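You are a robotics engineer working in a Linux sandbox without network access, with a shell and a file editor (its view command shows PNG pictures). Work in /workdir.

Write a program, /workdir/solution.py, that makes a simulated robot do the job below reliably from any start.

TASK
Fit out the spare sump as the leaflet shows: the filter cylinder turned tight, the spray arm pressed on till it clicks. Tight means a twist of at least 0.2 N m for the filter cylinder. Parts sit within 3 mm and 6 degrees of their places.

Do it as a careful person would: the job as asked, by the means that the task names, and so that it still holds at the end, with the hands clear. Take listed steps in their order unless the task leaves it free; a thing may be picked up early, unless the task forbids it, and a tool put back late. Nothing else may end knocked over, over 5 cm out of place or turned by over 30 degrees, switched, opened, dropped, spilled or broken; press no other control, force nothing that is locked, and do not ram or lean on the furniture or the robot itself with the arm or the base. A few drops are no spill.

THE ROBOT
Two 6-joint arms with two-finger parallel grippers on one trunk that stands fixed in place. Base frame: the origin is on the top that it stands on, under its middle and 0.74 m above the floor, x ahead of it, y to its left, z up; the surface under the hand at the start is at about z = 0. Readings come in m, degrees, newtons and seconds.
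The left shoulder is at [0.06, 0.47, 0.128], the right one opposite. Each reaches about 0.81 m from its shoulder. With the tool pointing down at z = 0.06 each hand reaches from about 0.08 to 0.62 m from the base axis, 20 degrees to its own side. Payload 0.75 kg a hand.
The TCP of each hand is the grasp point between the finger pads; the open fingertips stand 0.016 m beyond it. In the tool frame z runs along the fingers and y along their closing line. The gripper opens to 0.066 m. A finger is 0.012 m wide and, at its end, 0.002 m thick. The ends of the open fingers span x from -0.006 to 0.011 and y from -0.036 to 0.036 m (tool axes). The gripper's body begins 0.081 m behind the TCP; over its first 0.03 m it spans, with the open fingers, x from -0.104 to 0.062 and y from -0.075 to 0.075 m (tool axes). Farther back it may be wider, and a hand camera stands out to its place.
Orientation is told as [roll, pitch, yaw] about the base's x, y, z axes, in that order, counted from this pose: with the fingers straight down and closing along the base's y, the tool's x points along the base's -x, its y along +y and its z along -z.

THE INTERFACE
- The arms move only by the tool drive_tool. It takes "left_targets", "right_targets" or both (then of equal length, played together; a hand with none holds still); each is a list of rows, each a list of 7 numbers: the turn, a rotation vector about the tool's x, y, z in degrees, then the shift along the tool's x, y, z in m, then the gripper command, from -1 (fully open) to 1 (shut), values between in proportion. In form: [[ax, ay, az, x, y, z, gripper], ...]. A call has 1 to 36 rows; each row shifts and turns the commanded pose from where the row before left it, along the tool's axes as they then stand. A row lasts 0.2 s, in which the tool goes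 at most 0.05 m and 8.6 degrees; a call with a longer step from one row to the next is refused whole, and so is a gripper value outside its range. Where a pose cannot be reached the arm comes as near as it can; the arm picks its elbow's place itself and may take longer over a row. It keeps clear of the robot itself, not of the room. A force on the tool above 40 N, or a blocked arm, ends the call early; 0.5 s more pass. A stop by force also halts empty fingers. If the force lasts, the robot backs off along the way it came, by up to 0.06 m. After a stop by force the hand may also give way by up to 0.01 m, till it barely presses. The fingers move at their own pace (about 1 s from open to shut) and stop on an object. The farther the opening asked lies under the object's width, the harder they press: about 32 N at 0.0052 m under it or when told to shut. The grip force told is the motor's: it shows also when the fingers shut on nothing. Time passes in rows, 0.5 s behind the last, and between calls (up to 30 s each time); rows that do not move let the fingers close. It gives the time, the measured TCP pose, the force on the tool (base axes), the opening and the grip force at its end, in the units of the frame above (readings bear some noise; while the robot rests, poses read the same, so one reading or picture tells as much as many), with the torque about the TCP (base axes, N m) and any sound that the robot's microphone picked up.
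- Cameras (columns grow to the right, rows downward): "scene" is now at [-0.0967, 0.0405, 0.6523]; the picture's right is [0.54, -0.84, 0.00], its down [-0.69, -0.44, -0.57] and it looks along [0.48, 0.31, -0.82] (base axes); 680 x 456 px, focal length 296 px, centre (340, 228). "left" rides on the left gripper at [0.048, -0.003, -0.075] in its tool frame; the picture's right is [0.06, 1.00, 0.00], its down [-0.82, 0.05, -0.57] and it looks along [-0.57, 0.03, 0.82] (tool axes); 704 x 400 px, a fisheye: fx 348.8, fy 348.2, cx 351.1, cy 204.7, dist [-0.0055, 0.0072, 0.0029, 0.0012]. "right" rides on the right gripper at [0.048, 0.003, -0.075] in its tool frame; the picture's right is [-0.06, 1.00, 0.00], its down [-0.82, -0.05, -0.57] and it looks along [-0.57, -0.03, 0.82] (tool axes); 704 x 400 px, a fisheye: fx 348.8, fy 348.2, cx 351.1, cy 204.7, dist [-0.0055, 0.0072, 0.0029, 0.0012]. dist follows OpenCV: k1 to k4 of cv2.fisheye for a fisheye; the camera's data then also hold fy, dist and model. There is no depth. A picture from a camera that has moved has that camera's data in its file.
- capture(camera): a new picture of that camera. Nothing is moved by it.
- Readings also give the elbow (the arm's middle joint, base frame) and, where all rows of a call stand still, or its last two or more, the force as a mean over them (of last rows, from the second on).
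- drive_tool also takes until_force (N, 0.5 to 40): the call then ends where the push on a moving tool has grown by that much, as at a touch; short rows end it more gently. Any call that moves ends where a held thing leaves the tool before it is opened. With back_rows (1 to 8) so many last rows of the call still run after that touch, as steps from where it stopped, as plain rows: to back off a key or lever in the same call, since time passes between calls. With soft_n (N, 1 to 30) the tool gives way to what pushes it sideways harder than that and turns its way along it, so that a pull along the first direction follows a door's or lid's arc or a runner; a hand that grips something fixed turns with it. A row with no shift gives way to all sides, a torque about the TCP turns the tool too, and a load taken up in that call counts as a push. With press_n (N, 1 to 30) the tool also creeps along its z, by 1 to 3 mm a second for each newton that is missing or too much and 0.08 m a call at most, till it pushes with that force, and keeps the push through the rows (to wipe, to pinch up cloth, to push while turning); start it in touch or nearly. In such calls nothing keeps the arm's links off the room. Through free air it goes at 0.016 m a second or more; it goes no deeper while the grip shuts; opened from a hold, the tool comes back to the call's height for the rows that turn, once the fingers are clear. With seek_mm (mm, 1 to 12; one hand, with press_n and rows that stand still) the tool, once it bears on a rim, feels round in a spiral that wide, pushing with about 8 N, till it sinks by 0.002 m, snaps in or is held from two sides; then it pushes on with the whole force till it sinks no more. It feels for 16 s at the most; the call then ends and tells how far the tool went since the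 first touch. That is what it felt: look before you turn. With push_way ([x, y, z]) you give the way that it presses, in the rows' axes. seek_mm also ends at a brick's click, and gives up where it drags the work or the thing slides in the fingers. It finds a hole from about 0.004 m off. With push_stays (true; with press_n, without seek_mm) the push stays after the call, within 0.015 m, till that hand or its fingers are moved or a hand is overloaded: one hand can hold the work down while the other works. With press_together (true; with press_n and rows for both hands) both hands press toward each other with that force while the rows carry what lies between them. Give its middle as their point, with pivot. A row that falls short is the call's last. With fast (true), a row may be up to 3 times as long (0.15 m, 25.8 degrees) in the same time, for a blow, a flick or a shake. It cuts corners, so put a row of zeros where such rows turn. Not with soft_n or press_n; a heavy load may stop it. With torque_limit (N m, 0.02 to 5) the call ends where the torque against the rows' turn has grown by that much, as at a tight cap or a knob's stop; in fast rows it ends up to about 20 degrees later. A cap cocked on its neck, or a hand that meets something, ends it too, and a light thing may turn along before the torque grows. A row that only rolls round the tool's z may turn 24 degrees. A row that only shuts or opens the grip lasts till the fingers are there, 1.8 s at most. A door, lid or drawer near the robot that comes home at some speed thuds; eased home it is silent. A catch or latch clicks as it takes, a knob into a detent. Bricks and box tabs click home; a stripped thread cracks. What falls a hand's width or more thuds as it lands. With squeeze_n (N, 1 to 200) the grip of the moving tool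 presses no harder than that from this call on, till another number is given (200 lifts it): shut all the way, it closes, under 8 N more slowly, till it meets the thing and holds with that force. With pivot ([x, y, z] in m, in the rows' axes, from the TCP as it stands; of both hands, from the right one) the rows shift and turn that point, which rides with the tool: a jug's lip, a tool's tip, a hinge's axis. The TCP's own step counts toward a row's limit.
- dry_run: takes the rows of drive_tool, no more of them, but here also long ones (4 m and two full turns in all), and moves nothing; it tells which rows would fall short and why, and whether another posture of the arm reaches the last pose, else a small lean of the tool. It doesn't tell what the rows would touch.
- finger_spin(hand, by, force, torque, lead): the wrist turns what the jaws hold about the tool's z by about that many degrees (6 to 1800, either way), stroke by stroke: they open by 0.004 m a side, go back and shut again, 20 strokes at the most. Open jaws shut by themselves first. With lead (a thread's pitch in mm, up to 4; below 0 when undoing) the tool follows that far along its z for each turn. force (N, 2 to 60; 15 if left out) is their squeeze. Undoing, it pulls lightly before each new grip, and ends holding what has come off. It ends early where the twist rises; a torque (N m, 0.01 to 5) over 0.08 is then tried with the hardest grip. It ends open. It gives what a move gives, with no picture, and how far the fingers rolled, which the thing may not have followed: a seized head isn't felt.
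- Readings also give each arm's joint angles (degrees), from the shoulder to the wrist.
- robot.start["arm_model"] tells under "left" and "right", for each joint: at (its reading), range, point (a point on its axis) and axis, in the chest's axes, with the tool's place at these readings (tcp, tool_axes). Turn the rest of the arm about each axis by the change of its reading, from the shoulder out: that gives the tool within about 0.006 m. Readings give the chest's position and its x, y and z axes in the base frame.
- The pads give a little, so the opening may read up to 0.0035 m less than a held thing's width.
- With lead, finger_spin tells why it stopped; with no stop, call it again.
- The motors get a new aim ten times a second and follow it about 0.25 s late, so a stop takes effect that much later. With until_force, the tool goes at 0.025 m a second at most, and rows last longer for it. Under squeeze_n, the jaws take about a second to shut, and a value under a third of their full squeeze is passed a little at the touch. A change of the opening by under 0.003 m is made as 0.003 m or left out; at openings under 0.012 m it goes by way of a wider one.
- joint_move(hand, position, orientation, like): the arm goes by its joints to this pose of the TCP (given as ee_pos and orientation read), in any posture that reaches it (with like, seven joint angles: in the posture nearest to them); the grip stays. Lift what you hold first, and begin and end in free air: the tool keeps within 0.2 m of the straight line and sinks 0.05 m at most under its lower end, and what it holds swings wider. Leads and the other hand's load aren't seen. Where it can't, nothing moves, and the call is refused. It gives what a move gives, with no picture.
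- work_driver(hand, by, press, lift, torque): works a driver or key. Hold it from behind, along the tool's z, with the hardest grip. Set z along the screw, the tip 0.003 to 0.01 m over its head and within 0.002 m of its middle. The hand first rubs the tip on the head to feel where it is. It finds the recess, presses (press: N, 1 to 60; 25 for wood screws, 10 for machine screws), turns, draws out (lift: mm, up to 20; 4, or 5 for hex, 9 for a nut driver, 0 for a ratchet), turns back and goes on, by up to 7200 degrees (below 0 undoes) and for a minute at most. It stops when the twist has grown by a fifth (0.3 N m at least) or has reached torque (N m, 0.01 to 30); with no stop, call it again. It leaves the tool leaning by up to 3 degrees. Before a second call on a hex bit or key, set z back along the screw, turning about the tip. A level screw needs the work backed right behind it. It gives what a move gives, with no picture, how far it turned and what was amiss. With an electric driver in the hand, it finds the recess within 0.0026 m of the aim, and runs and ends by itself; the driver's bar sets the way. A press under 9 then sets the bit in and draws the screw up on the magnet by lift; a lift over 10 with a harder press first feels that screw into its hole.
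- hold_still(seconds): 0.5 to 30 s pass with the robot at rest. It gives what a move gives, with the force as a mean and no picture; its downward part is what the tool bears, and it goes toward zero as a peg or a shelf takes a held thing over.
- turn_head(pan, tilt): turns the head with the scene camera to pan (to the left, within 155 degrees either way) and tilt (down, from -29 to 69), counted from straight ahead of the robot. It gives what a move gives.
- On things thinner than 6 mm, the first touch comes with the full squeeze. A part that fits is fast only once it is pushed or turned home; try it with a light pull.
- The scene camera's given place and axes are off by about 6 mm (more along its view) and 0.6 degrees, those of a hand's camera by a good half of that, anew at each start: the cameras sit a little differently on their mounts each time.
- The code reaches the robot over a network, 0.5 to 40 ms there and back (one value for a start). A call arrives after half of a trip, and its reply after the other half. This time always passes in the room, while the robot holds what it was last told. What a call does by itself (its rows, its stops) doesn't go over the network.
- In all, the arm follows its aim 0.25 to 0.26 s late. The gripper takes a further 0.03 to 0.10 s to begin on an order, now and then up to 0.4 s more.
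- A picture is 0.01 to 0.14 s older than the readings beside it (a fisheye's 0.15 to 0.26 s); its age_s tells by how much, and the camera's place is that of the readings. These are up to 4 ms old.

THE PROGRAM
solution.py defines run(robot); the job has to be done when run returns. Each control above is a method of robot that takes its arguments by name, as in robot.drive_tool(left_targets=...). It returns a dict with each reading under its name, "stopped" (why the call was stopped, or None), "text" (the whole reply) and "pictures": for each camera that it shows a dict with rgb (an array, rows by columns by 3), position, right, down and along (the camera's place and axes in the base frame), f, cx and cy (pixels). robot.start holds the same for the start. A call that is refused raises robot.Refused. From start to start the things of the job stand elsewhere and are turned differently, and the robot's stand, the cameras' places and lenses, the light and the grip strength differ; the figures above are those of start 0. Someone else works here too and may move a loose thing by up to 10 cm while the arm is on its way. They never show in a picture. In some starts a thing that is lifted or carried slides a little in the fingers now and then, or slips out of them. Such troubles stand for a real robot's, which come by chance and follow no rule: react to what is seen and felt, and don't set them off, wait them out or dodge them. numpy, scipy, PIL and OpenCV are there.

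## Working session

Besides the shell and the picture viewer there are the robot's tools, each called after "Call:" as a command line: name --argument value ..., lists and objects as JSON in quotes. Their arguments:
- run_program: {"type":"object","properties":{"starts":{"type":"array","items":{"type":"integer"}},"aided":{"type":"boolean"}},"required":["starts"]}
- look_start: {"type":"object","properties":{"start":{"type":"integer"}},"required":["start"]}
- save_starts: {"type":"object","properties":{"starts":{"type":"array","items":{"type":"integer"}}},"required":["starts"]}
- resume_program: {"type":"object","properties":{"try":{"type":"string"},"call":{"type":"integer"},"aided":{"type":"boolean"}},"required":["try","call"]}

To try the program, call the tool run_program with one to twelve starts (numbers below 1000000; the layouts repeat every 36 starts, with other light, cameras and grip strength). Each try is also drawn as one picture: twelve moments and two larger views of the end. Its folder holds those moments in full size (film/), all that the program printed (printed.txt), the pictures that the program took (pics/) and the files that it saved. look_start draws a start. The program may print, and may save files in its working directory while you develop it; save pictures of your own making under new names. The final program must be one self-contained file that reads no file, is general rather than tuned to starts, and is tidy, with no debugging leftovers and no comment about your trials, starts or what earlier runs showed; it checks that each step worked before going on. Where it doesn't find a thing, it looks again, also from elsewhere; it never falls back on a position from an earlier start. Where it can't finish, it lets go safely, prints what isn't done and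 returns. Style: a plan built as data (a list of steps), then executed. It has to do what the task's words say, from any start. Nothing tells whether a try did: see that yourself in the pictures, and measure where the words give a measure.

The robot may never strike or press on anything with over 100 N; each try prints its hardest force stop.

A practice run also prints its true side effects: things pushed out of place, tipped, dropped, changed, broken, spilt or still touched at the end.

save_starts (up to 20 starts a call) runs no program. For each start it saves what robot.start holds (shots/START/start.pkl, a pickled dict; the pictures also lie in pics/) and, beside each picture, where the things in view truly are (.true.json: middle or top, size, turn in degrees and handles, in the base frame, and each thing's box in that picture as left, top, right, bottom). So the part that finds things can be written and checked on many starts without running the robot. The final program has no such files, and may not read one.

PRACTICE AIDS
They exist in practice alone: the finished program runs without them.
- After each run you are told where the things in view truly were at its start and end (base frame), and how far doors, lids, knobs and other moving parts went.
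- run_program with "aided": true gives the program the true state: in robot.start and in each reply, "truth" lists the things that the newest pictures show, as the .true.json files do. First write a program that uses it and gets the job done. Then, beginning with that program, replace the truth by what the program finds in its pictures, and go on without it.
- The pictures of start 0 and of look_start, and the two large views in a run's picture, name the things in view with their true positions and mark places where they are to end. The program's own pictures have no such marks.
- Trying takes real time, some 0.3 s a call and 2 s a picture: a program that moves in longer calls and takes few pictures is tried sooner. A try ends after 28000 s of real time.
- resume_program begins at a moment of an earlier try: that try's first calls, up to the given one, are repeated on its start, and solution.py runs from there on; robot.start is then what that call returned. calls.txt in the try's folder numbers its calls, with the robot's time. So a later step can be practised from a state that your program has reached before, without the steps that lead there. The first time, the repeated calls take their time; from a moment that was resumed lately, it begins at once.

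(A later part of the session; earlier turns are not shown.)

```bash
cd /workdir && cat src/h_job.py
```

```text
# ---------------------------------------------------------------- the job

PECKS = [radius * np.array([np.cos(angle), np.sin(angle), 0])
         for radius, count in ((0.0, 2), (0.001, 5), (0.002, 7))
         for angle in np.arange(count) * 4 * np.pi / count]
THREAD_PITCH = 0.006
NOTCH = 1.5 * DEG
TURNING_HEIGHT = 0.098    # of the TCP, so that the thread can't draw the fingertips onto the screen
TIGHT = 0.5               # N m as read, which includes the thread's and the wrist's friction
HARDEST_PRESS = 37        # N


class Job:
    """The robot's skills. The fitter is the arm nearer to the sump; the other only hands on."""

    def __init__(self, robot):
        self.robot = robot
        self.arms = [Arm(robot, side) for side in ("left", "right")]
        self.bench = Bench()
        self.planner = Planner(self.bench)
        self.fitter = None

    # ---- getting about and looking

    def travel(self, arm, goal):
        arm.follow(self.planner.route(arm, goal))
        if length(offset(arm.tool, goal)[:3]) > 0.025:
            arm.go_back(raised(arm.told_tool, 0.01))
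            raise Trouble(f"the {arm.side} hand doesn't get where it is sent")

    def park(self, arm):
        """Take the hand up and aside, out of the head's view of the work."""
        outward = np.sign(arm.linkage.shoulder[1])
        goal = pose((0.26, outward * 0.54, 0.30), hand_axes(outward * 20 * DEG))
        if length(offset(arm.tool, goal)[:3]) < 0.04:
            return
        arm.opening = WIDEST
        if self.bench.clutter is None:
            arm.follow(arm.sweep([arm.joints, arm.linkage.posture(goal)]))
        else:
            self.travel(arm, goal)

    def look_round(self, shape):
        """Look at the bench from the head, from several sides if need be, till the shape shows."""
        self.clear_hands()
        self.planner.failed_holds.clear()
        for pan, tilt in ((0, 54), (25, 60), (-25, 60)):
            self.robot.turn_head(pan=pan, tilt=tilt)
            self.robot.hold_still(seconds=0.5)
            self.bench.update(Survey(self.robot.capture(camera="scene")["pictures"]["scene"]))
            if shape in self.bench.places:
                return
        if shape is SUMP or not self.look_behind_sump(shape):
            raise Trouble(f"the {shape.name} is nowhere to be seen")

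    def look_behind_sump(self, shape):
        """Search the table that the sump hides from the head with the fitter's camera."""
        arm = self.fitter
        for aside in (-0.06, 0.06):
            point = self.bench.places[SUMP][:3, 3] + (0.14, aside, 0)
            tools = [upright(*point, yaw) @ pose((-0.06, 0, 0.18), TOOL_DOWN) for yaw in ALL_ROUND]
            costs = [self.planner.cost(arm, [tool], WIDEST, None) for tool in tools]
            self.travel(arm, tools[np.argmin(costs)])
            tiles = point + DISH_TILES * (1, 1, 0)
            found = comb(arm.picture(), shape, tiles, shape.rests, self.bench.things())
            self.bench.choose(shape, found, 0.6)
            if shape in self.bench.places:
                return True
        return False

    def look_down(self, point, aside):
        """Bring the fitter's camera over the point, the hand turned this far from straight out."""
        arm = self.fitter
        yaw = bearing(arm.linkage.shoulder, point) + aside
        self.travel(arm, upright(*point, yaw) @ pose((-0.04, 0, 0), TOOL_DOWN))

    def in_the_way(self, arm, shape):
        """What may hide the shape from the hand's camera."""
        things = self.bench.things(arm.load and arm.load.shape)
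        if arm.load is not None:
            things.append((arm.load.shape, arm.tool @ arm.load.place))
        return [(other, place) for other, place in things if other is not shape]

    def see_sump(self, view, reach=0.004, turns=UNTURNED):
        arm = self.fitter
        self.bench.found_at(SUMP, arm.sump)
        seen = arm.locate(view, SUMP, arm.sump, reach, self.in_the_way(arm, SUMP), turns)
        self.bench.found_at(SUMP, arm.sump)
        return seen

    def get_bearings(self):
        """Find the sump, and calibrate the fitter's arm by looking at it from three sides."""
        self.bench.places.pop(SUMP, None)
        self.look_round(SUMP)
        sump = self.bench.places[SUMP]
        arm = min(self.arms, key=lambda arm: length(arm.linkage.shoulder - sump[:3, 3]))
        self.fitter, arm.sump = arm, sump
        turns = grid(span(3 * DEG, 3 * DEG), span(3 * DEG, 3 * DEG), span(8 * DEG, 4 * DEG))
        for aside, height, reach in ((0, 0.22, 0.04), (55, 0.2, 0.015), (-55, 0.19, 0.008)):
            self.look_down(arm.sump[:3, 3] + UP * height, aside * DEG)
            if self.see_sump(arm.picture(), reach, turns) is None:
                raise Trouble("the hand's camera doesn't show the sump")
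            turns = turns / 2

    # ---- taking and putting down

    def sight(self, arm, shape, reach, turns=UNTURNED):
        """Find a loose part with the hand's camera."""
        guess, view, others = self.bench.places[shape], arm.picture(), self.in_the_way(arm, shape)
        place = arm.locate(view, shape, guess, reach, others, turns)
        if place is not None:
            self.bench.found_at(shape, slid(guess, place))
            return place
        place = view.find_askew(shape, guess, reach, turns, others)
        if place is None:
            self.bench.missed_at(shape)
            raise Trouble(f"the {shape.name} isn't where it was")
        self.bench.found_at(shape, place)
        return place

    def approach(self, shape):
        """Bring a hand over the part; gives the hold and whether the part is set in with it."""
        for seen_before in range(4):
            expected = self.bench.places[shape]
            hold, direct = self.planner.choose_hold(shape, self.fitter, self.arms)
            for arm in self.arms:
                if arm is not hold.arm:
                    self.park(arm)
            hold.arm.opening = hold.grip.opening
            near = backed(expected @ hold.tool, STAND_OFFS[0])
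            self.travel(hold.arm, self.planner.viewpoint(hold.arm, near))
            turns = shape.headings(expected, 4 * DEG if shape is SCREEN else 10 * DEG)
            if seen_before or shape is SPRAY_ARM:
                turns = turns / 6
            surprise = offset(expected, self.sight(hold.arm, shape, 0.035, turns))
            if length(surprise[:2]) < 0.025 and length(surprise[3:]) < 10 * DEG:
                return hold, direct
        raise Trouble(f"the {shape.name} is never where it is expected")

    def take(self, shape, hold):
        """Close in on the part, looking as the hand comes nearer, then grip and lift it."""
        arm, place = hold.arm, self.bench.places[shape]
        near = backed(place @ hold.tool, STAND_OFFS[0])
        if length(offset(arm.tool, near)[:3]) > 0.028:
            self.travel(arm, near)
            place = self.sight(arm, shape, 0.015)
        for stand_off in STAND_OFFS[1:]:
            arm.move(backed(place @ hold.tool, stand_off))
            place = self.sight(arm, shape, 0.008)
        grasp = place @ hold.tool
        arm.settle(backed(grasp, STAND_OFFS[-1]))
        arm.move(backed(grasp, 0.01), 0.006)
        arm.move(grasp, 0.004)
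        arm.settle(grasp, 0.0015)
        arm.set_opening(SHUT)
        if abs(arm.gap - hold.grip.width) > 0.004:
            arm.set_opening(hold.grip.opening)
            arm.move(backed(arm.tool, 0.06))
            self.bench.places.pop(shape)
            raise Trouble(f"the fingers didn't close on the {shape.name}")
        place = arm.locate(arm.picture(), shape, place, 0.003, self.in_the_way(arm, shape))
        seen = hold.load(shape).place if place is None else inverse(arm.tool) @ place
        centred = pose(-np.eye(3)[1] * carry(seen, hold.grip.middle)[1]) @ seen
        arm.load = Load(shape, centred, arm.gap)
        self.bench.places.pop(shape)
        foot = shape.lowest(arm.tool @ centred)
        arm.lift(0.05 if foot < 0.015 else max(PARTS[shape].clear + 0.015 - foot, 0.03))

    def put_down(self, arm):
        """Stand the load on a free spot of the table and draw the hand back."""
        shape = arm.load.shape
        spot = self.planner.free_spot(arm, arm.load, self.fitter)
        self.travel(arm, raised(spot, 0.04) @ inverse(arm.load.place))
        self.watch_load(arm, arm.picture())
        tool = spot @ inverse(arm.load.place)
        arm.move(raised(tool, 0.014), 0.008)
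        if not arm.lower(tool, tool[2, 3] - 0.015, 0.003, 0.002):
            raise Trouble(f"the {shape.name} doesn't come to stand")
        arm.move(raised(arm.tool, 0.002), 0.002)
        self.bench.places[shape] = slid(spot if toppled(spot) else np.eye(4), arm.release())
        arm.move(backed(arm.tool, 0.07), 0.01)

    def fetch(self, shape):
        """Get the part into the fitter's hand, by way of a free spot if it lies awkwardly."""
        if shape not in self.bench.places:
            self.look_round(shape)
        for _ in range(5):
            hold, direct = self.approach(shape)
            self.planner.failed_holds.append(hold)
            self.take(shape, hold)
            self.planner.failed_holds.clear()
            if direct:
                return
            self.put_down(hold.arm)
        raise Trouble(f"the {shape.name} can't be taken as it must be held")

    # ---- fitting

    def watch_load(self, arm, view):
        """Take up a slide of the load in the fingers."""
        seen = arm.measure_load(view, self.in_the_way(arm, arm.load.shape))
        if seen is not None:
            slide = offset(arm.load.place, seen)
            share = 0.3 if length(slide[:3]) < 0.0015 else 1.0
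            arm.load.place = nudged(arm.load.place, slide * share)

    def set_in(self):
        """Lower the held part into its seat, feeling round for the way in if it catches."""
        arm, part = self.fitter, PARTS[self.fitter.load.shape]
        self.bench.found_at(SUMP, arm.sump)
        seat = part.seat @ upright(0, 0, 0, self.planner.seating(arm, arm.load)[0])
        sump = arm.sump

        def tool_at(height, aside=0.0):
            """The hand's pose that holds the part's foot this high over the sump's foot."""
            return pose(aside) @ raised(sump @ seat, height - seat[2, 3]) @ inverse(arm.load.place)

        def look():
            view = arm.picture()
            self.watch_load(arm, view)
            seen = self.see_sump(view)
            return arm.sump if seen is None else seen

        def passes(mouth, goal, aside):
            """One try to get the foot past this edge and down to the goal."""
            arm.settle(tool_at(mouth + 0.006, aside))
            above, line = arm.aim, tool_at(mouth, aside)
            if not arm.lower(line, tool_at(mouth - 0.004)[2, 3], 0.0025):
                arm.lower(line, tool_at(goal - 0.008)[2, 3], leeway=0.0015)
            if arm.tool[2, 3] < tool_at(goal + part.play)[2, 3]:
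                return True
            arm.go_back(raised(above, 0.003))
            return False

        self.travel(arm, tool_at(part.clear + 0.025))
        sump = look()
        arm.move(tool_at(part.clear + 0.01), 0.006)
        goals = [mouth + 0.018 for mouth in part.mouths[1:]] + [seat[2, 3]]
        for mouth, goal in zip(part.mouths, goals):
            for aside in PECKS:
                sump = look()
                if passes(mouth, goal, aside):
                    break
            else:
                raise Trouble(f"the {part.shape.name} doesn't go in")
        arm.move(raised(arm.tool, 0.0015), 0.002)

    def inspect(self, shape):
        """Where a part that was set in stands, in the sump's frame; None if it doesn't show."""
        arm = self.fitter
        view = arm.picture()
        sump = self.see_sump(view)
        sump = arm.sump if sump is None else sump
        expected = sump @ inverse(arm.sump) @ self.bench.places[shape]
        others = self.in_the_way(arm, shape)
        leans = grid(span(8 * DEG, 8 * DEG), span(8 * DEG, 8 * DEG), [0.0])
        rivals = view.search(shape, expected, 0.006, 0.018, leans, others)
        doubt = spread(0.002, 0.002, 0.005, 3 * DEG, 3 * DEG, 5 * DEG)
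        seen = view.confirm(shape, expected, rivals, doubt, others)
        return None if seen is None else inverse(sump) @ seen

    def sits(self, shape, highest):
        """Whether a part is seen in its seat, at most this much too high; and where it was seen."""
        arm, seat = self.fitter, PARTS[shape].seat
        seen = None
        for aside in (None, 50 * DEG, -50 * DEG):
            if aside is not None:
                self.look_down(carry(arm.sump @ seat, UP * (shape.height + 0.08)), aside)
            found = self.inspect(shape)
            if found is not None:
                seen, miss = arm.sump @ found, found[:3, 3] - seat[:3, 3]
                if length(miss[:2]) < 0.0025 and miss[2] < highest and lean_of(found) < 4 * DEG:
                    return True, seen
        return False, seen

    def fit(self, shape):
        """Fetch a part, set it in, let go and see that it sits."""
        arm, part = self.fitter, PARTS[shape]
        if shape not in self.bench.fitted:
            self.fetch(shape)
            arm.heard_click = False
            self.set_in()
            yaw = yaw_of(inverse(arm.sump) @ arm.release())
            self.bench.places[shape] = arm.sump @ part.seat @ upright(0, 0, 0, yaw)
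            self.bench.fitted.append(shape)
            arm.move(backed(arm.tool, 0.065), 0.008)
        arm.opening = WIDEST
        sits, seen = self.sits(shape, part.play)
        if not sits:
            self.bench.fitted.remove(shape)
            self.bench.places.pop(shape)
            if seen is not None:
                self.bench.places[shape] = seen
            raise Trouble(f"the {shape.name} doesn't sit in its place")

    def twist(self, most):
        """Grip the cylinder and turn it clockwise; gives the turn after which it stops, or None."""
        arm = self.fitter
        arm.set_opening(SHUT)
        if abs(arm.gap - PARTS[CYLINDER].grips[0].width) > 0.004:
            raise Trouble("the fingers didn't close on the filter cylinder")
        start = arm.tool
        notch = pose((0, 0, THREAD_PITCH * NOTCH / (2 * np.pi)), turn(UP * NOTCH))
        arm.drive([pose((0, 0, 0.002))] + [notch] * int(most / NOTCH), torque_limit=0.25)
        for _ in range(20 if arm.reply["stopped"] else 0):
            if arm.torque[2] < TIGHT:
                arm.drive([notch])
        turned = length(offset(start, arm.tool)[3:]) if arm.torque[2] >= TIGHT else None
        arm.drive([inverse(notch)] * (turned is not None))
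        arm.set_opening(WIDEST)
        return turned

    def tighten(self):
        """Turn the cylinder, stroke by stroke, until even a fresh grip can't turn it further."""
        arm = self.fitter
        above_bore = upright(BORE_X, 0, TURNING_HEIGHT)
        yaws = self.planner.stroke(arm, arm.sump @ above_bore)
        grip = above_bore @ pose(axes=hand_axes(yaws[0])) @ pose((-0.001, 0, 0))
        arm.opening = WIDEST
        self.travel(arm, raised(arm.sump @ grip, 0.04))
        seen = self.see_sump(arm.picture())
        tool = (arm.sump if seen is None else seen) @ grip
        arm.move(raised(tool, 0.015), 0.008)
        arm.settle(raised(tool, 0.015), 0.0012)
        for _ in range(8):
            arm.move(tool, 0.005 if arm.tool[2, 3] > tool[2, 3] + 0.01 else 0.02)
            arm.settle(tool, 0.0012)
            turned = self.twist((len(yaws) - 1) * 15 * DEG)
            if turned is not None and turned < 8 * DEG:
                arm.move(raised(arm.tool, 0.06), 0.008)
                if self.sits(CYLINDER, 0.001)[0]:
                    return
                raise Trouble("the filter cylinder stops before it is down")
        raise Trouble("the filter cylinder doesn't get tight")

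    def press_home(self):
        """Press on the spray arm's hub with shut fingers until it clicks."""
        arm = self.fitter
        top = self.bench.places[SPRAY_ARM] @ pose((0, 0, 0.026))
        tools = [top @ pose(axes=hand_axes(yaw)) @ pose((-0.0035, 0, -0.016)) for yaw in ALL_ROUND]
        tool = min(tools, key=lambda tool: self.planner.cost(arm, [tool], SHUT, SPRAY_ARM)
                   + 0.1 * length(offset(arm.tool, tool)[3:]))
        arm.opening = SHUT
        self.travel(arm, raised(tool, 0.03))
        arm.settle(raised(tool, 0.008))
        arm.lower(tool, tool[2, 3] - 0.015, 0.003)
        for _ in range(25):
            if not arm.heard_click and length(arm.force) < HARDEST_PRESS:
                arm.move(raised(arm.tool, -0.002), 0.001)
        arm.move(raised(arm.tool, 0.05), 0.008)
        arm.set_opening(WIDEST)
        if not arm.heard_click:
            raise Trouble("no click was heard")
        if not self.sits(SPRAY_ARM, 0.002)[0]:
            raise Trouble("the spray arm doesn't sit in its place")

    def clear_hands(self):
        for arm in self.arms:
            self.park(arm)

    def recover(self):
        """After a trouble: lift the hands off the work and put down what they hold."""
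        for arm in self.arms:
            if arm.load is not None:
                foot = arm.load.shape.lowest(arm.tool @ arm.load.place)
                arm.lift(max(0.0, SPINDLE_TOP + 0.015 - foot))
                self.put_down(arm)
            elif arm.tool[2, 3] < 0.2:
                arm.set_opening(min(WIDEST, arm.gap + 0.012))
                arm.lift(min(0.06, 0.21 - arm.tool[2, 3]))

    def give_up(self):
        """Let go of anything still held, as low as it goes, and take the hands clear."""
        for arm in self.arms:
            if arm.load is not None:
                with suppress(Trouble, self.robot.Refused):
                    arm.lower(arm.tool, 0.01)
                with suppress(Trouble, self.robot.Refused):
                    arm.release()
                    arm.lift(0.06)
            with suppress(Trouble, self.robot.Refused):
                self.park(arm)


@dataclass
class Step:
    what: str
    skill: Callable
    arguments: tuple = ()


PLAN = [
    Step("find the sump", Job.get_bearings),
    Step("lay the flat filter screen into the sump", Job.fit, (SCREEN,)),
    Step("set the filter cylinder into the bore", Job.fit, (CYLINDER,)),
    Step("turn the filter cylinder tight", Job.tighten),
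    Step("set the strainer basket into the cylinder", Job.fit, (BASKET,)),
    Step("put the bearing ring over the spindle", Job.fit, (RING,)),
    Step("put the spray arm on the spindle", Job.fit, (SPRAY_ARM,)),
    Step("press the spray arm on till it clicks", Job.press_home),
    Step("take the hands clear", Job.clear_hands),
]
ATTEMPTS = 7


def carry_out(job, step):
    """Try a step until it works; False if it never does."""
    for attempt in range(ATTEMPTS):
        try:
            if attempt:
                job.recover()
            step.skill(job, *step.arguments)
            return True
        except (Trouble, job.robot.Refused) as trouble:
            print(f"Trouble as I try to {step.what}: {trouble}.")
    return False


def run(robot):
    job = Job(robot)
    for number, step in enumerate(PLAN):
        if not carry_out(job, step):
            job.give_up()
            print("Not done: " + "; ".join(rest.what for rest in PLAN[number:]) + ".")
            return
    print("The sump is fitted out.")
```

View /workdir/v/a.png

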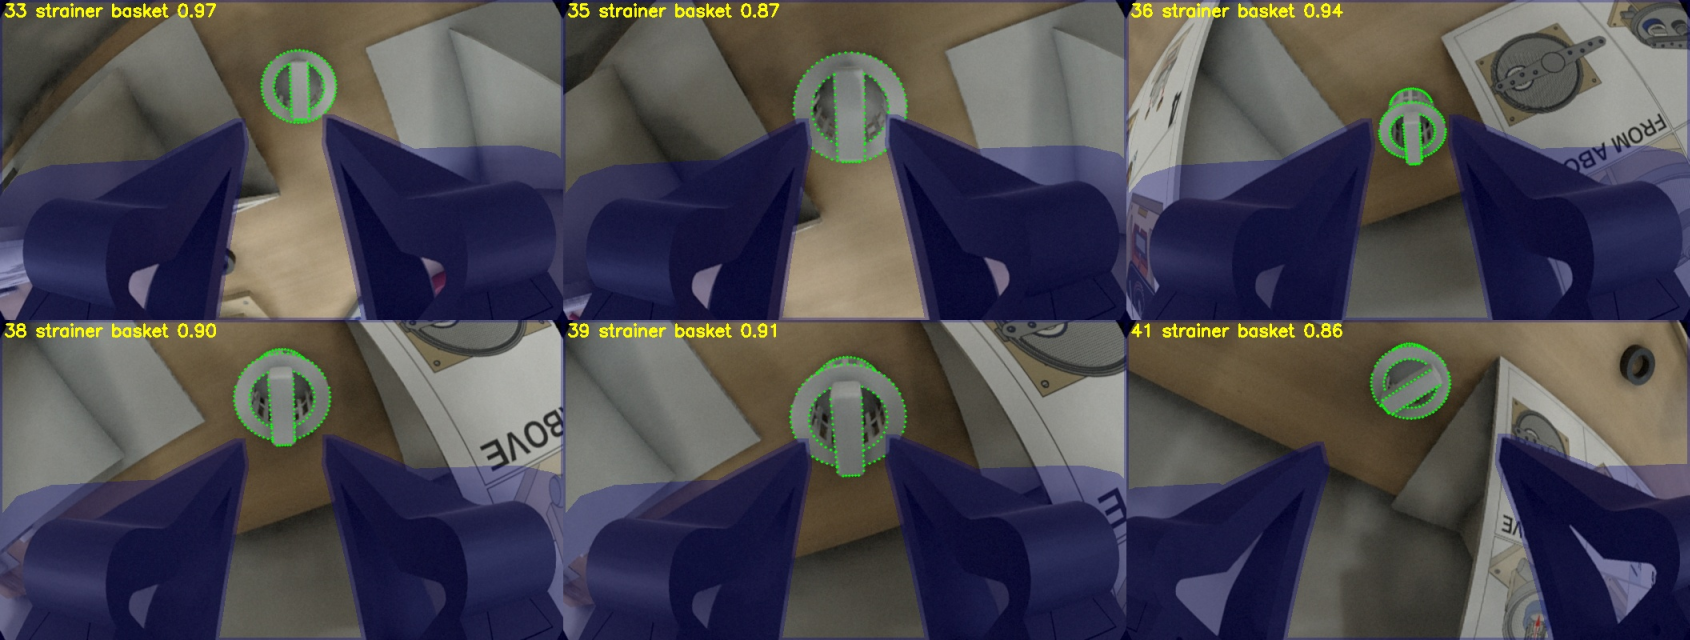

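```bash
cd /workdir && cat src/e_arm.py; sed -n 178,225p runs/032_start138/calls.txt | cut -c1-260
```

```text
# ---------------------------------------------------------------- moving an arm

WIDEST = 0.066
SHUT = 0.0
JITTER = np.array([0.05, 0.05, 0.08, 0.1, 0.1, 0.2]) * DEG
SLACK_DOUBT = np.array([1.2, 1.2, 1.2, 2.5, 2.0, 2.0]) * DEG
MODEL_DOUBT = spread(*[0.0013] * 3, *[0.4 * DEG] * 3)
IMPLAUSIBLE = 5.0 ** 2    # standard deviations, squared
PAD_MIDDLE = (0.003, 0, 0.008)
STRAINED = 22.0
TOUCH = 4.5    # newtons beyond the joints' friction


@dataclass
class Load:
    """What the fingers hold."""
    shape: Shape
    place: np.ndarray    # in the tool frame
    width: float


class Arm:
    """One arm with its gripper and camera. Poses are true ones, as well as they are known.

    The joints stand off their readings by a slack. It is estimated, together with the sump's
    place as this arm sees it, by a Kalman filter that every fitted picture feeds.
    """

    def __init__(self, robot, side):
        self.robot, self.side = robot, side
        self.linkage = Linkage(robot.start, side)
        self.slack = np.zeros(6)
        self.sump = None
        self.doubt = spread(*SLACK_DOUBT, 0.015, 0.015, 5 * DEG)
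        self.heading = np.zeros(6)
        self.opening = WIDEST
        self.load = None
        self.mounts = []
        self.drags = [1.5] * 5    # upward forces that were read on the way down through free air
        self.heard_click = False
        self.take_reading(robot.start)
        self.aim = self.told_tool    # the commanded pose

    def take_reading(self, reply):
        told = {key[len(self.side) + 1:]: value for key, value in reply.items()
                if key.startswith(self.side)}
        axes = Rotation.from_euler("xyz", told["orientation"], degrees=True).as_matrix()
        self.told_tool = pose(told["ee_pos"], axes @ TOOL_DOWN)
        joints = np.radians(told["joint angles"])[MOVING_JOINTS]
        finer = self.linkage.solve(self.told_tool, joints)
        self.told_joints = joints if finer is None else finer
        self.gap = told["finger_gap"]
        self.force, self.torque = np.array(told["ft_force"]), np.array(told["torque"])
        self.reply = reply
        self.heard_click |= bool(re.search(r"heard:.*(snap|click)", reply["text"]))

    @property
    def joints(self):
        return self.told_joints + self.slack

    @property
    def tool(self):
        return self.linkage.forward(self.joints)[0]

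    def drive(self, steps, **options):
        """Play these steps, each a pose relative to the one before."""
        grip = float(np.clip(1 - 2 * self.opening / WIDEST, -1, 1))
        rows = [[*np.degrees(turn_vector(step[:3, :3])).tolist(), *step[:3, 3].tolist(), grip]
                for step in steps]
        self.aim = reduce(np.matmul, steps, self.aim)
        for first in range(0, len(rows), 36):
            targets = {self.side + "_targets": rows[first:first + 36]}
            self.take_reading(self.robot.drive_tool(**targets, **options))
            if self.reply["stopped"]:
                self.aim, self.heading = self.told_tool, np.zeros(6)
                break
        self.check_load()
        if self.reply["stopped"] and not options:
            raise Trouble(f"the {self.side} arm was stopped ({self.reply['stopped']})")

    def check_load(self):
        if self.load is not None and self.gap < self.load.width - 0.005:
            name, self.load = self.load.shape.name, None
            raise Trouble(f"the {name} slipped out of the fingers")

    def follow(self, path):
        """Go through these close-set postures, each joint's aim leading it by its stiction."""
        joints = self.joints
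        reach = length(self.tool[:2, 3] - self.linkage.shoulder[:2])
        stiction = np.array([0.26, 0.04 + 1.2 * reach, 0.28, 0.08, 0.12, 0.24]) * DEG
        aims = []
        for ahead in (joints, *path):
            moving = abs(ahead - joints) > JITTER
            self.heading, joints = np.where(moving, np.sign(ahead - joints), self.heading), ahead
            aims.append(self.linkage.forward(joints - self.slack + self.heading * stiction)[0])
        self.drive([inverse(before) @ after for before, after in zip(aims, aims[1:])])

    def move(self, target, stride=0.02):
        """Take the tool to the target along a straight line."""
        start, path = self.tool, [self.joints]
        way = offset(start, target)
        count = max(length(way[:3]) / stride, length(way[3:]) / min(6 * DEG, 5 * stride))
        for share in np.linspace(0, 1, int(count) + 2)[1:]:
            path.append(self.linkage.solve(nudged(start, share * way), path[-1]))
            if path[-1] is None:
                raise Trouble(f"the {self.side} arm can't reach that far")
        self.follow(path[1:])

    def lift(self, height):
        """Raise the tool, drawing it in as far as the arm's reach asks for."""
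        goal = raised(self.tool, height)
        *outward, rise = backed(goal, WRIST_BEHIND)[:3, 3] - self.linkage.shoulder
        beyond = max(0.0, length(outward) - np.sqrt(LONGEST_REACH ** 2 - rise ** 2))
        self.move(pose(-beyond * unit(np.r_[outward, 0])) @ goal, 0.01)

    def sweep(self, corners, pace=1.0):
        """Close-set postures along straight lines in joint space, from the first corner on."""
        path = []
        for start, end in zip(corners, corners[1:]):
            way = self.linkage.forward((start + end) / 2)[1] @ (end - start)
            count = max(length(way[:3]) / 0.025, length(way[3:]) / (5.5 * DEG),
                        abs(end - start).max() / (5.5 * DEG))
            path.extend(np.linspace(start, end, int(count / pace) + 2)[1:])
        return path

    def settle(self, target, within=0.0007):
        """Correct the hand's pose until the readings say that it has arrived."""
        def miss():
            way = offset(self.tool, target)
            return max(length(way[:2]), abs(way[2]) / 2, length(way[3:]) / 15)

        unstrained = self.aim
        for _ in range(8):
            if miss() > within and length(self.force) < STRAINED:
                self.move(target, 0.01)
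        if miss() > 0.004 or (miss() > within and length(self.force) > STRAINED):
            self.go_back(unstrained)
            raise Trouble(f"something is in the {self.side} hand's way")

    def lower(self, line, floor, step=0.004, leeway=0.0):
        """Go down this pose's vertical to the floor; True if the hand bears on something first.

        leeway: how far it lets itself be led off the line.
        """
        for _ in range(int((self.tool[2, 3] - floor) / step * 2) + 4):
            aside = (self.tool[:3, 3] - line[:3, 3]) * (1, 1, 0)
            target = pose(aside * min(1.0, leeway / (length(aside) + 1e-9))) @ line
            target[2, 3] = max(self.tool[2, 3] - step, floor - 0.001)
            self.move(target, 0.002)
            if self.force[2] > np.median(self.drags[-9:]) + TOUCH or length(self.force) > STRAINED:
                return True
            self.drags.append(self.force[2])
            if self.tool[2, 3] < floor:
                return False
        return True

    def go_back(self, aim):
        """Return to a pose that was commanded before, which also takes all strain off the arm."""
        way = offset(np.eye(4), inverse(self.aim) @ aim)
        count = int(max(length(way[:3]) / 0.005, length(way[3:]) / (3 * DEG))) + 1
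        poses = [nudged(np.eye(4), way * share) for share in np.linspace(0, 1, count + 1)]
        before = self.joints
        self.drive([inverse(first) @ second for first, second in zip(poses, poses[1:])])
        moved = self.joints - before
        self.heading = np.sign(moved) * (abs(moved) > JITTER)

    def set_opening(self, opening):
        self.opening = opening
        self.drive([np.eye(4)] * 3)

    def release(self):
        """Open the fingers just clear of what they hold; gives the pose at which it is left."""
        load, self.load = self.load, None
        place = self.tool @ load.place
        self.set_opening(min(WIDEST, load.width + 0.012))
        return place

    def room_taken(self, joints, gap, load):
        """Points on the hand, its load and the forearm at this posture, with their radii."""
        tool, _, axles = self.linkage.forward(joints)
        points = [HAND_POINTS, finger_points(gap)]
        if load is not None:
            points.append(carry(load.place, load.shape.corners))
        points = carry(tool, np.concatenate(points))
        forearm = np.linspace(axles[ELBOW], axles[4], 12)[4:]
        return np.r_[points, forearm], np.r_[np.zeros(len(points)), [FOREARM_RADIUS] * len(forearm)]

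    def picture(self):
        """A view from the hand's camera, taken at rest."""
        self.take_reading(self.robot.hold_still(seconds=0.5))
        self.check_load()
        view = View(self.robot.capture(camera=self.side)["pictures"][self.side])
        if self.load is None and len(self.mounts) < 4:
            self.find_mount(view)
        view.camera = self.tool @ self.mount
        for piece in FINGER_PIECES:
            for way in (1, -1):
                view.cover(carry(self.tool, (piece + (0, self.gap / 2, 0)) * (1, way, 1)), 4)
        return view

    def find_mount(self, view):
        """Note where the camera truly sits on the hand, from how it sees the open fingers."""
        fingers = finger_shape(self.gap)
        place, _ = view.search(fingers, self.told_tool, 0.012, 0.018)[0]
        fit = view.refine(fingers, place, spread(*[0.005] * 3, *[0.35 * DEG] * 3),
                          expected=self.told_tool)
        if fit.good:
            self.mounts.append(inverse(fit.pose) @ view.camera)
        elif not self.mounts:
            raise Trouble(f"the {self.side} camera doesn't show the fingers")

    @property
    def mount(self):
        first = self.mounts[0]
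        return nudged(first, np.median([offset(first, mount) for mount in self.mounts], 0))

    def sighting(self, place, fixed):
        """How the seen pose of a thing depends on the filter's state, and its covariance."""
        tool, slope, _ = self.linkage.forward(self.joints)
        lever = shifted_nudge(place[:3, 3] - tool[:3, 3])
        link = np.c_[-lever @ slope, ON_TABLE * fixed]
        doubt = link @ self.doubt @ link.T + lever @ MODEL_DOUBT @ lever.T
        if not fixed:
            doubt += ON_TABLE @ spread(0.02, 0.02, 0.3) @ ON_TABLE.T
        return link, doubt

    def learn(self, view, fit, expected, fixed):
        """Feed a fit to the filter; gives the fitted pose as the corrected arm sees it."""
        link, doubt = self.sighting(expected, fixed)
        gain = self.doubt @ link.T @ np.linalg.inv(doubt)
        left_over = np.linalg.inv(fit.information + np.linalg.inv(doubt))
        change = gain @ offset(expected, fit.pose)
        self.doubt = self.doubt - gain @ (doubt - left_over) @ gain.T
        self.slack = self.slack + change[:6]
        if self.sump is not None:
            self.sump = nudged(self.sump, ON_TABLE @ change[6:])
        seen = inverse(view.camera) @ fit.pose
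        view.camera = self.tool @ self.mount
        return view.camera @ seen

    def locate(self, view, shape, guess, reach, others, turns=UNTURNED):
        """The pose of the sump or of a thing that rests on the table near the guess, or None."""
        fixed = shape is SUMP
        blur = np.sqrt(self.sighting(guess, fixed)[1][2, 2])
        depth, fits = 2 * blur * (blur > 0.003), []
        for start, _ in view.search(shape, guess, reach, depth, turns, others)[:5]:
            expected = guess if fixed else slid(guess, start)
            doubt = self.sighting(expected, fixed)[1]
            fits.append((view.refine(shape, start, doubt, others, expected), expected))
        fit, expected = max(fits, key=lambda item: item[0].count)
        way, doubt = offset(expected, fit.pose), self.sighting(expected, fixed)[1]
        if not fit.good or (not fixed and way @ np.linalg.solve(doubt, way) > IMPLAUSIBLE):
            return None
        place = self.learn(view, fit, expected, fixed)
        if not shape.period:
            place = place @ upright(0, 0, 0, -yaw_of(inverse(guess) @ place))
        return place

    def measure_load(self, view, others):
        """Where the load sits in the tool frame, as far as it can slide between flat pads."""
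        shape, tool = self.load.shape, self.tool
        expected = tool @ self.load.place
        lever = expected[:3, 3] - carry(tool, PAD_MIDDLE)
        to_base = shifted_nudge(lever) @ np.kron(np.eye(2), tool[:3, :3])
        doubt = to_base @ spread(0.003, 0.0005, 0.003, 0.5 * DEG, 6 * DEG, DEG) @ to_base.T
        swings = tool[:3, 1] * span(30 * DEG, 5 * DEG)[:, None]
        rivals = view.search(shape, expected, 0.016, 0.006, swings, others)
        seen = view.confirm(shape, expected, rivals, doubt, others)
        return None if seen is None else inverse(tool) @ seen
178 335.0 s capture
179 336.8 s drive_tool
180 337.8 s hold_still
181 337.8 s capture
182 338.8 s drive_tool
183 339.9 s hold_still
184 339.9 s capture
185 340.7 s drive_tool
186 341.4 s drive_tool
187 342.2 s drive_tool
188 342.9 s drive_tool
189 343.6 s drive_tool
190 344.4 s drive_tool
191 345.1 s drive_tool
192 345.8 s drive_tool
193 347.0 s drive_tool
194 348.3 s drive_tool
195 349.0 s drive_tool
196 349.8 s drive_tool
197 350.5 s drive_tool
198 351.2 s drive_tool
199 352.6 s drive_tool
200 353.9 s drive_tool
201 355.8 s drive_tool
202 371.0 s drive_tool
203 378.7 s drive_tool
204 385.5 s drive_tool
205 386.5 s hold_still
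206 386.5 s capture
207 397.9 s drive_tool
208 399.8 s drive_tool
209 400.8 s hold_still
210 400.8 s capture
211 402.1 s drive_tool
212 403.1 s hold_still
213 403.1 s capture
214 404.1 s drive_tool
215 405.2 s hold_still
216 405.2 s capture
217 406.4 s drive_tool
218 408.2 s drive_tool
219 408.9 s drive_tool
220 410.2 s drive_tool
221 412.1 s drive_tool
222 424.4 s drive_tool
223 428.6 s drive_tool
224 429.6 s hold_still
225 429.6 s capture
```

```bash
cd /workdir && cat src/f_survey.py src/g_plan.py
```

```text
# ---------------------------------------------------------------- the bench

CELL, TILE = 0.004, 0.08
MAP_X, MAP_Y = np.arange(-0.1, 0.85, CELL), np.arange(-0.9, 0.9, CELL)
TILES = grid(np.arange(0.06, 0.72, TILE), span(0.72, TILE), [0.0])
DISH_TILES = grid((-TILE / 2, TILE / 2), (-TILE / 2, TILE / 2), [DISH_FLOOR + 0.002])


def best_apart(found, apart):
    """Of these (pose, score) pairs the best at each place, the very best first."""
    kept = []
    for place, score in sorted(found, key=lambda item: -item[1]):
        if all(length(place[:2, 3] - other[:2, 3]) > apart for other, _ in kept):
            kept.append((place, score))
    return kept


def comb(view, shape, tiles, rests, others):
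    """The poses on these tiles at which the shape's edges match, with their scores."""
    def turns(place):
        return yawings(8 * DEG, 2 * DEG) if shape is LEAFLET else shape.headings(place, 20 * DEG)

    def in_view(place):
        shown, in_all = (len(view.shown_edges(shape, place, around)[0]) for around in (others, []))
        return min(1.0, 0.5 + shown / in_all)

    rough = [view.search(shape, pose(tile) @ rest, TILE / 2, turns=turns(rest))[0]
             for tile in tiles for rest in rests]
    fine = [view.search(shape, place, 0.006, turns=turns(place) / 10, others=others)[0]
            for place, _ in best_apart(rough, 0.01)[:16]]
    fine = [(place, score * in_view(place)) for place, score in fine]
    return best_apart(fine, max(0.02, shape.radius))


class Survey:
    """One picture from the head: where the table is bare and where things may be."""

    def __init__(self, picture):
        self.view = View(picture)
        red, green, blue = cv2.split(np.log(cv2.GaussianBlur(self.view.rgb, (0, 0), 0.8) + 4))
        tints = np.dstack([red - blue, red - 2 * green + blue, green])
        middle = grid(np.arange(0.05, 0.5, 0.01), span(0.35, 0.01), [0])
        wood = np.median(tints[self.view.index(self.view.project(middle))], 0)
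        warmth, redness, light = np.moveaxis(tints - wood, 2, 0)
        self.bare = (warmth > -0.17) & (warmth < 0.5) & (abs(redness) < 0.2) & (light > -1.1)

    def sample(self, mask, points):
        return (mask & self.view.usable)[self.view.index(self.view.project(points))]

    def find(self, shape, others, fallen=False):
        """The shape's likely poses with their scores; if it has fallen, also odd ones."""
        if shape in (SUMP, SCREEN, SPRAY_ARM):
            turns = yawings(4 * DEG, DEG) if shape is SPRAY_ARM else yawings(np.pi, 6 * DEG)
            return best_apart([self.view.search(shape, place, 0.012, turns=turns, others=others)[0]
                               for place in self.blobs(shape)], 0.03)
        patch = grid(span(TILE, CELL), span(TILE, CELL), [0.0])
        bareness = np.array([self.sample(self.bare, tile + patch).mean() for tile in TILES])
        tiles = list(TILES[(bareness > 0.05) & (bareness < 0.999)])
        if fallen:
            tiles += list(carry(dict(others)[SUMP], DISH_TILES))
        return comb(self.view, shape, tiles, shape.rests if fallen else shape.rests[:1], others)

    def blobs(self, shape):
        """The poses at which a large shape's outline best fits something that isn't table."""
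        height = {SUMP: DISH_FLOOR, SCREEN: 0.001, SPRAY_ARM: 0.012}[shape]
        taken = self.sample(~self.bare, grid(MAP_X, MAP_Y, [height])).reshape(len(MAP_X), -1)
        steps = span(shape.radius + 0.02, CELL)
        yaws = np.arange(0, np.pi, 5 * DEG) if shape is SPRAY_ARM else [0.0]
        scores = []
        for yaw in yaws:
            distance = shape.distance(upright(0, 0, 0, yaw), grid(steps, steps, [height]))
            inside, beside = distance <= 0, abs(distance - 0.009) < 0.006
            outline = (inside / inside.sum() - beside / beside.sum()).reshape(len(steps), -1)
            scores.append(cv2.filter2D(taken.astype(np.float32), -1, outline))
        best = np.max(scores, 0)
        peaks = np.argwhere((best == maximum_filter(best, 9)) & (best > 0.1))
        yaws = np.take(yaws, np.argmax(scores, 0))
        found = [(upright(MAP_X[i], MAP_Y[j], 0, yaws[i, j]), best[i, j]) for i, j in peaks]
        return [place for place, _ in best_apart(found, 0.02)[:12]]

    def clutter(self, things):
        """Points that whatever is neither table nor one of these things might take up."""
        known = np.zeros(self.bare.shape, np.uint8)
        for shape, place in things:
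            pixels = self.view.project(carry(place, shape.corners)).round().astype(np.int32)
            cv2.fillConvexPoly(known, cv2.convexHull(pixels), 1)
        unknown = (~self.bare & (cv2.dilate(known, np.ones((9, 9))) == 0)).astype(np.uint8)
        unknown = cv2.morphologyEx(unknown, cv2.MORPH_OPEN, np.ones((3, 3)))
        unknown = cv2.morphologyEx(unknown, cv2.MORPH_CLOSE, np.ones((9, 9))) > 0
        columns = grid(MAP_X[::2], MAP_Y[::2], np.arange(0.0, 0.2, 0.01)).reshape(-1, 20, 3)
        return columns[np.cumprod(self.sample(unknown, columns), 1) > 0]


class Bench:
    """What is known to stand where, kept in line with what the working hand last saw."""

    def __init__(self):
        self.leaflets = []
        self.places = {}
        self.fitted = []
        self.empty_spots = []    # (shape, x and y in the survey) where a hand found nothing
        self.clutter = None
        self.shift = np.zeros(3)

    def things(self, without=None):
        return ([(LEAFLET, place) for place in self.leaflets]
                + [(shape, place) for shape, place in self.places.items() if shape is not without])

    def update(self, survey):
        """Find the leaflets, the sump and the loose parts in a picture from the head."""
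        survey.view.camera[:3, 3] += self.shift
        self.leaflets = [place for place, score in survey.find(LEAFLET, []) if score > 0.5]
        self.places = {shape: place for shape, place in self.places.items()
                       if shape is SUMP or shape in self.fitted}
        for shape in (SUMP, SCREEN, SPRAY_ARM, CYLINDER, BASKET, RING):
            sure = 0.55 if shape is RING else 0.7    # only a hand can tell how the ring rests
            for fallen, least in ((False, sure), (True, 0.55)):
                if shape not in self.places and (shape is SUMP or SUMP in self.places):
                    self.choose(shape, survey.find(shape, self.things(), fallen), least)
        self.clutter = cKDTree(survey.clutter(self.things()) - self.shift)

    def choose(self, shape, found, least):
        """Note the likeliest of these (pose, score) pairs, if it is likely enough."""
        def merit(place, score):
            far = 0.0 if shape is SUMP else length(place[:2, 3] - self.places[SUMP][:2, 3])
            tried = sum(length(place[:3, 3] - self.shift - spot) < 0.03
                        for other, spot in self.empty_spots if other is shape)
            middle = carry(place, [UP * shape.height / 2])
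            inside = any(other.distance(spot, middle) < 0.004 for other, spot in self.things())
            return score - 0.5 * max(0.0, far - 0.3) - 0.15 * tried - inside

        best = max(found, key=lambda item: merit(*item), default=None)
        if best is not None and merit(*best) > least:
            self.places[shape] = best[0]

    def found_at(self, shape, place):
        """Note a pose that a hand saw. A small difference is the hand's, so all else goes along."""
        step = (place[:3, 3] - self.places[shape][:3, 3]) * (1, 1, 0)
        if shape is not SUMP:
            step *= min(1.0, 0.02 / (length(step) + 1e-9))
        self.shift = self.shift + step
        self.leaflets = [pose(step) @ leaflet for leaflet in self.leaflets]
        self.places = {other: pose(step) @ before for other, before in self.places.items()}
        self.places[shape] = place

    def missed_at(self, shape):
        self.empty_spots.append((shape, self.places.pop(shape)[:3, 3] - self.shift))

    def distances(self, points, without=None):
        """How far each point is from the nearest thing, up to 0.1 m."""
        nearest = self.clutter.query(points - self.shift, distance_upper_bound=0.1)[0].clip(max=0.1)
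        for shape, place in self.things(without):
            close = length(points[:, :2] - place[:2, 3]) < shape.radius + 0.1
            if close.any():
                nearest[close] = np.minimum(nearest[close], shape.distance(place, points[close]))
        return nearest

    def crowding(self, arm, joints, gap, without=None, load=None):
        """A cost that grows steeply as the arm at this posture comes near anything."""
        points, radii = arm.room_taken(joints, gap, load)
        may_go_low = np.arange(len(points)) >= len(HAND_POINTS)
        over_table = points[:, 2] + 0.025 * may_go_low
        clear = np.minimum(self.distances(points, without), over_table) - radii
        return 4 * np.exp(-np.sort(clear)[:8] / 0.006).mean()
# ---------------------------------------------------------------- choosing grasps and ways

ALL_ROUND = np.arange(-180, 180, 15) * DEG
TILTS = np.array([0, 6, -6, 12, -12, 20, -20, 30, -30, 38, -38, 45, -45, 52]) * DEG
STAND_OFFS = (0.10, 0.05, 0.025)    # from how far a part is looked at before it is taken
SHIFT_COST = 2.5                    # for putting a part down elsewhere and taking it anew
RIGHTING_COST = 12.0                # for each further move that it takes to stand it upright
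RETRY_COST = 4.0                    # for a hold like one that has failed
STEEP = 25 * DEG                    # a hand tilted this far doesn't set a part in
HOPELESS = 60.0
NARROW = 0.3                        # the crowding from which a way is bent and taken slowly
DETOURS = sorted(((lift, *inward) for lift in (0.0, 0.04, 0.08, 0.13, 0.19)
                  for inward in ((0, 0), (0.1, 0), (0, 0.1), (0.1, 0.1), (0.2, 0.2))),
                 key=lambda detour: detour[0] + sum(detour))
SIDESTEPS = np.concatenate([way * spread(0.1, 0.1, 0.1, 0.3, 0.3, 0.4) for way in (1, -1)])


@dataclass
class Grip:
    """A pair of faces by which a part can be held."""
    middle: tuple
    width: float
    opening: float
    yaws: np.ndarray = None    # of the hand, in the part's frame; any if None
    cost: float = 0.0
    sets_in: bool = True       # whether the part can go into its seat in this grip


@dataclass
class Part:
    shape: Shape
    seat: np.ndarray    # where it belongs, in the sump's frame
    clear: float        # the height of its foot at which it passes over its guide
    mouths: tuple       # the heights of its foot at the edges that it can catch on
    grips: list
    play: float = 0.003    # how far above its seat it may come to rest when it is set in


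@dataclass
class Hold:
    """One way of taking a part."""
    arm: Arm
    grip: Grip
    tool: np.ndarray    # in the part's frame
    cost: float

    def load(self, shape):
        return Load(shape, inverse(self.tool), self.grip.width)

    def is_like(self, other):
        return (self.arm is other.arm and self.grip is other.grip
                and length(offset(self.tool, other.tool)[3:]) < 25 * DEG)


def either_way(*degrees):
    return np.radians([yaw + half for yaw in degrees for half in (0, 180)])


PARTS = {part.shape: part for part in (
    Part(SCREEN, upright(0, 0, DISH_FLOOR), SPINDLE_TOP, (SHOULDER, RIM_TOP),
         [Grip((SPINDLE_X, 0, 0.013), 0.0456, 0.064)]),
    Part(CYLINDER, upright(BORE_X, 0, 0.024), RIM_TOP, (DISH_FLOOR + 0.002,),
         [Grip((0, 0, 0.059), 0.056, WIDEST),
          Grip((0, 0, 0.005), 0.0505, WIDEST, cost=1.0, sets_in=False)], play=0.006),
    Part(BASKET, upright(BORE_X, 0, 0.055), 0.092, (0.092,),
         [Grip((0, 0, 0.051), 0.0106, 0.03, either_way(0)),
          Grip((0, 0, 0.051), 0.039, 0.056, either_way(90), cost=1.0),
          Grip((0, 0, 0.0395), 0.051, WIDEST, cost=1.5, sets_in=False)]),
    Part(RING, upright(SPINDLE_X, 0, SHOULDER), SPINDLE_TOP, (SPINDLE_TOP,),
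         [Grip((0, 0, 0.010), 0.0365, 0.054)]),
    Part(SPRAY_ARM, upright(SPINDLE_X, 0, 0.128), SPINDLE_TOP, (SPINDLE_TOP,),
         [Grip((0, 0, 0.012), 0.0483, 0.062, either_way(-20, -10, 0, 10, 20)),
          Grip((0, 0, 0.0245), 0.0483, 0.062, either_way(45, 60, 75, 90, 105, 120, 135), cost=1.0)],
         play=0.008),
)}


def tilt_of(tool):
    return lean_of(tool @ pose(axes=TOOL_DOWN))


def tilt_cost(tool):
    return (tilt_of(tool) / (20 * DEG)) ** 2


def ways_to_grip(grip, place):
    """The hand's poses in the part's frame; a toppled part is gripped with level fingertips."""
    yaws, level = ALL_ROUND if grip.yaws is None else grip.yaws, np.eye(3)
    if toppled(place):
        level = place[:3, :3].T @ turn(UP * bearing((0, 0), place[:2, 2]))
        if grip.yaws is not None:
            return []
        if place[2, 2] > -0.9:
            yaws = either_way(0)
    return [pose(grip.middle, level @ hand_axes(yaw, tilt)) @ inverse(pose(PAD_MIDDLE))
            for yaw, tilt in grid(yaws, TILTS)]


def resting(load):
    """The cost and the pose of the best way for a load to rest when it is put on the table."""
    shape, ways = load.shape, []
    for rank, rest in (*enumerate(shape.rests), (0.2, shape.leaning(shape.safe_lean))):
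        for spin in either_way(0) - bearing((0, 0), load.place[1]):
            place = rest @ upright(0, 0, 0, spin)
            tool = place @ inverse(load.place)
            too_low = max(0.0, -headroom(tool, load.width))
            ways.append((RIGHTING_COST * (rank + too_low / 0.003) + tilt_cost(tool), place))
    return min(ways, key=lambda way: way[0])


def bent(linkage, corners, cost):
    """A way with more corners, each of them shifted for as long as that lowers the cost."""
    while len(corners) < 5:
        halfway = [(start + end) / 2 for start, end in zip(corners, corners[1:])]
        corners = [*(joints for pair in zip(corners, halfway) for joints in pair), corners[-1]]
    for size in (3, 2, 2, 1, 1, 0.5):
        for i in range(1, len(corners) - 1):
            tool = linkage.forward(corners[i])[0]
            shifted = [linkage.posture(nudged(tool, size * step)) for step in SIDESTEPS]
            corners[i] = min([corners[i], *shifted],
                             key=lambda joints: cost([corners[i - 1], joints, corners[i + 1]]))
    return corners


class Planner:
    """Weighs poses by how far the arm must stretch and how near it comes to things."""

    def __init__(self, bench):
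        self.bench = bench
        self.failed_holds = []

    def cost(self, arm, tools, gap, without):
        worst = 0.0
        for tool in tools:
            joints = arm.linkage.posture(tool)
            if joints is None:
                return np.inf
            stretch = (max(0.0, 55 * DEG - joints[ELBOW]) / (15 * DEG)) ** 2
            worst = max(worst, stretch + self.bench.crowding(arm, joints, gap, without))
        return worst

    def holds(self, arm, shape):
        """The ways in which this arm can take the part, the easiest first."""
        place, holds = self.bench.places[shape], []
        caution = 3 if toppled(place) else 1    # a further move is better than a scrape
        for grip in PARTS[shape].grips:
            for tool in ways_to_grip(grip, place):
                if headroom(place @ tool, grip.opening) < 0:
                    continue
                hold = Hold(arm, grip, tool, grip.cost)
                approach = [backed(place @ tool, distance) for distance in (0, *STAND_OFFS[:2])]
                hold.cost += caution * self.cost(arm, approach, grip.opening, shape)
                if hold.cost < HOPELESS:
                    hold.cost += max(tilt_cost(place @ tool), resting(hold.load(shape))[0])
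                    hold.cost += RETRY_COST * sum(map(hold.is_like, self.failed_holds))
                    holds.append(hold)
        return sorted(holds, key=lambda hold: hold.cost)

    def seating(self, arm, load):
        """The turn about the vertical with which the held part is best set in, and its cost."""
        part = PARTS[load.shape]
        yaws = np.arange(0, 2 * np.pi, load.shape.period or 15 * DEG)
        costs = []
        for yaw in yaws:
            tool = self.bench.places[SUMP] @ part.seat @ upright(0, 0, 0, yaw) @ inverse(load.place)
            above = raised(tool, part.clear + 0.025 - part.seat[2, 3])
            costs.append(self.cost(arm, [above, raised(tool, 0.012), backed(tool, 0.06)],
                                   min(WIDEST, load.width + 0.012), load.shape))
        return yaws[np.argmin(costs)], min(costs)

    def choose_hold(self, shape, fitter, arms):
        """How to take the part, and whether it can go to its seat in that hold."""
        holds = self.holds(fitter, shape)
        best, least = None, HOPELESS
        for hold in holds if lean_of(self.bench.places[shape]) < 3 * DEG else []:
            if hold.cost < least and hold.grip.sets_in and tilt_of(hold.tool) < STEEP:
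                cost = hold.cost + self.seating(fitter, hold.load(shape))[1] / 2
                if cost < least:
                    best, least = hold, cost
        if least > SHIFT_COST:
            holds += [hold for arm in arms if arm is not fitter for hold in self.holds(arm, shape)]
            if not holds:
                self.bench.missed_at(shape)
                raise Trouble(f"neither hand can get at the {shape.name}")
            easiest = min(holds, key=lambda hold: hold.cost)
            if easiest.cost + SHIFT_COST < least or best is None:
                return easiest, False
        return best, True

    def viewpoint(self, arm, tool):
        """A pose at or a little behind this one that leaves room for errors in the places."""
        steps = grid((0, 0.03, 0.06), (0, -0.04, 0.04), (0, -0.05, -0.1))
        costs = [self.cost(arm, [tool @ pose(step)], arm.opening, None) for step in steps]
        return tool @ pose(steps[np.argmin(costs + 3 * length(steps))])

    def free_spot(self, arm, load, fitter):
        """A pose on bare table where the arm can put its load and the fitter can take it."""
        shape, rest, now = load.shape, resting(load)[1], arm.tool
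        outline = carry(rest, shape.corners)
        foot = np.concatenate([outline * (share, share, 0) + UP * 0.01 for share in (1, 0.5)])
        spots = []
        for x, y, yaw in grid(np.arange(0.1, 0.5, 0.02), span(0.48, 0.02), ALL_ROUND[::2]):
            spot = upright(x, y, 0, yaw)
            tool = spot @ rest @ inverse(load.place)
            far = [length(point[:2, 3] - hand.linkage.shoulder[:2])
                   for point, hand in ((backed(tool, WRIST_BEHIND), arm), (tool, fitter))]
            if 0.2 < min(far) and max(far) < 0.6:
                way = length(tool[:2, 3] - now[:2, 3]) + 0.1 * length(tool[:3, 1] - now[:3, 1])
                stretch = (max(0.0, max(far) - 0.45) / 0.07) ** 2
                top_away = (spot @ rest)[:2, 2] @ unit((x, y) - fitter.linkage.shoulder[:2])
                spots.append((spot, 2 * way + stretch + top_away))
        best, least = None, HOPELESS
        for spot, cost in sorted(spots, key=lambda item: item[1]):
            place = spot @ rest
            if cost < least:
                cost += 20 * np.exp(-self.bench.distances(carry(spot, foot), shape).min() / 0.01)
            if cost < min(least, 10):
                tool = place @ inverse(load.place)
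                cost += self.cost(arm, [tool, backed(tool, 0.06)], WIDEST, shape)
                if cost < least:
                    best, least = place, cost
        if best is None:
            raise Trouble(f"there is no free spot for the {shape.name}")
        return best

    def route(self, arm, goal):
        """Close-set postures that lead the hand and its load to the goal, clear of things."""
        start, end = arm.joints, arm.linkage.posture(goal)
        if end is None:
            raise Trouble(f"the {arm.side} arm can't reach that far")

        def crowding(joints):
            gap, without = max(arm.gap, arm.opening), arm.load and arm.load.shape
            return self.bench.crowding(arm, joints, gap, without, arm.load)

        def cost(corners):
            if any(joints is None for joints in corners):
                return np.inf
            return sum(crowding(joints) + 0.001 for joints in arm.sweep(corners))

        def via(tool, height, inward):
            step = unit((arm.linkage.shoulder - tool[:3, 3]) * (1, 1, 0)) * inward
            return arm.linkage.posture(pose(step) @ raised(tool, max(0, height - tool[2, 3])))

        enough = min(1.5 * (crowding(start) + crowding(end)), 1.0) + 0.35
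        top = max(arm.tool[2, 3], goal[2, 3])
        best, least = [start, end], cost([start, end])
        for lift, first, second in DETOURS:
            corners = [start, via(arm.tool, top + lift, first), via(goal, top + lift, second), end]
            if least > enough and (detour := cost(corners)) < least:
                best, least = corners, detour
        if max(map(crowding, arm.sweep(best))) < NARROW:
            return arm.sweep(best)
        return arm.sweep(bent(arm.linkage, best, cost), pace=0.4)

    def stroke(self, arm, axis):
        """The hand's yaws, in the order of a clockwise turn, for the longest free stroke."""
        costs = np.array([self.cost(arm, [axis @ pose(axes=hand_axes(yaw))], WIDEST, CYLINDER)
                          for yaw in ALL_ROUND])
        runs = [(np.arange(0, -count, -1) + first) % len(costs)
                for first in range(len(costs)) for count in (4, 6, 8)]
        wrists = [[arm.linkage.posture(axis @ pose(axes=hand_axes(ALL_ROUND[i])))[5] for i in run]
                  if np.isfinite(costs[run]).all() else [0, np.pi] for run in runs]
        worth = [costs[run].max() - 0.2 * len(run) if abs(np.diff(wrist)).max() < 1 else np.inf
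                 for run, wrist in zip(runs, wrists)]
        if min(worth) > HOPELESS:
            raise Trouble("there is no room to turn the filter cylinder")
        return ALL_ROUND[runs[np.argmin(worth)]]
```

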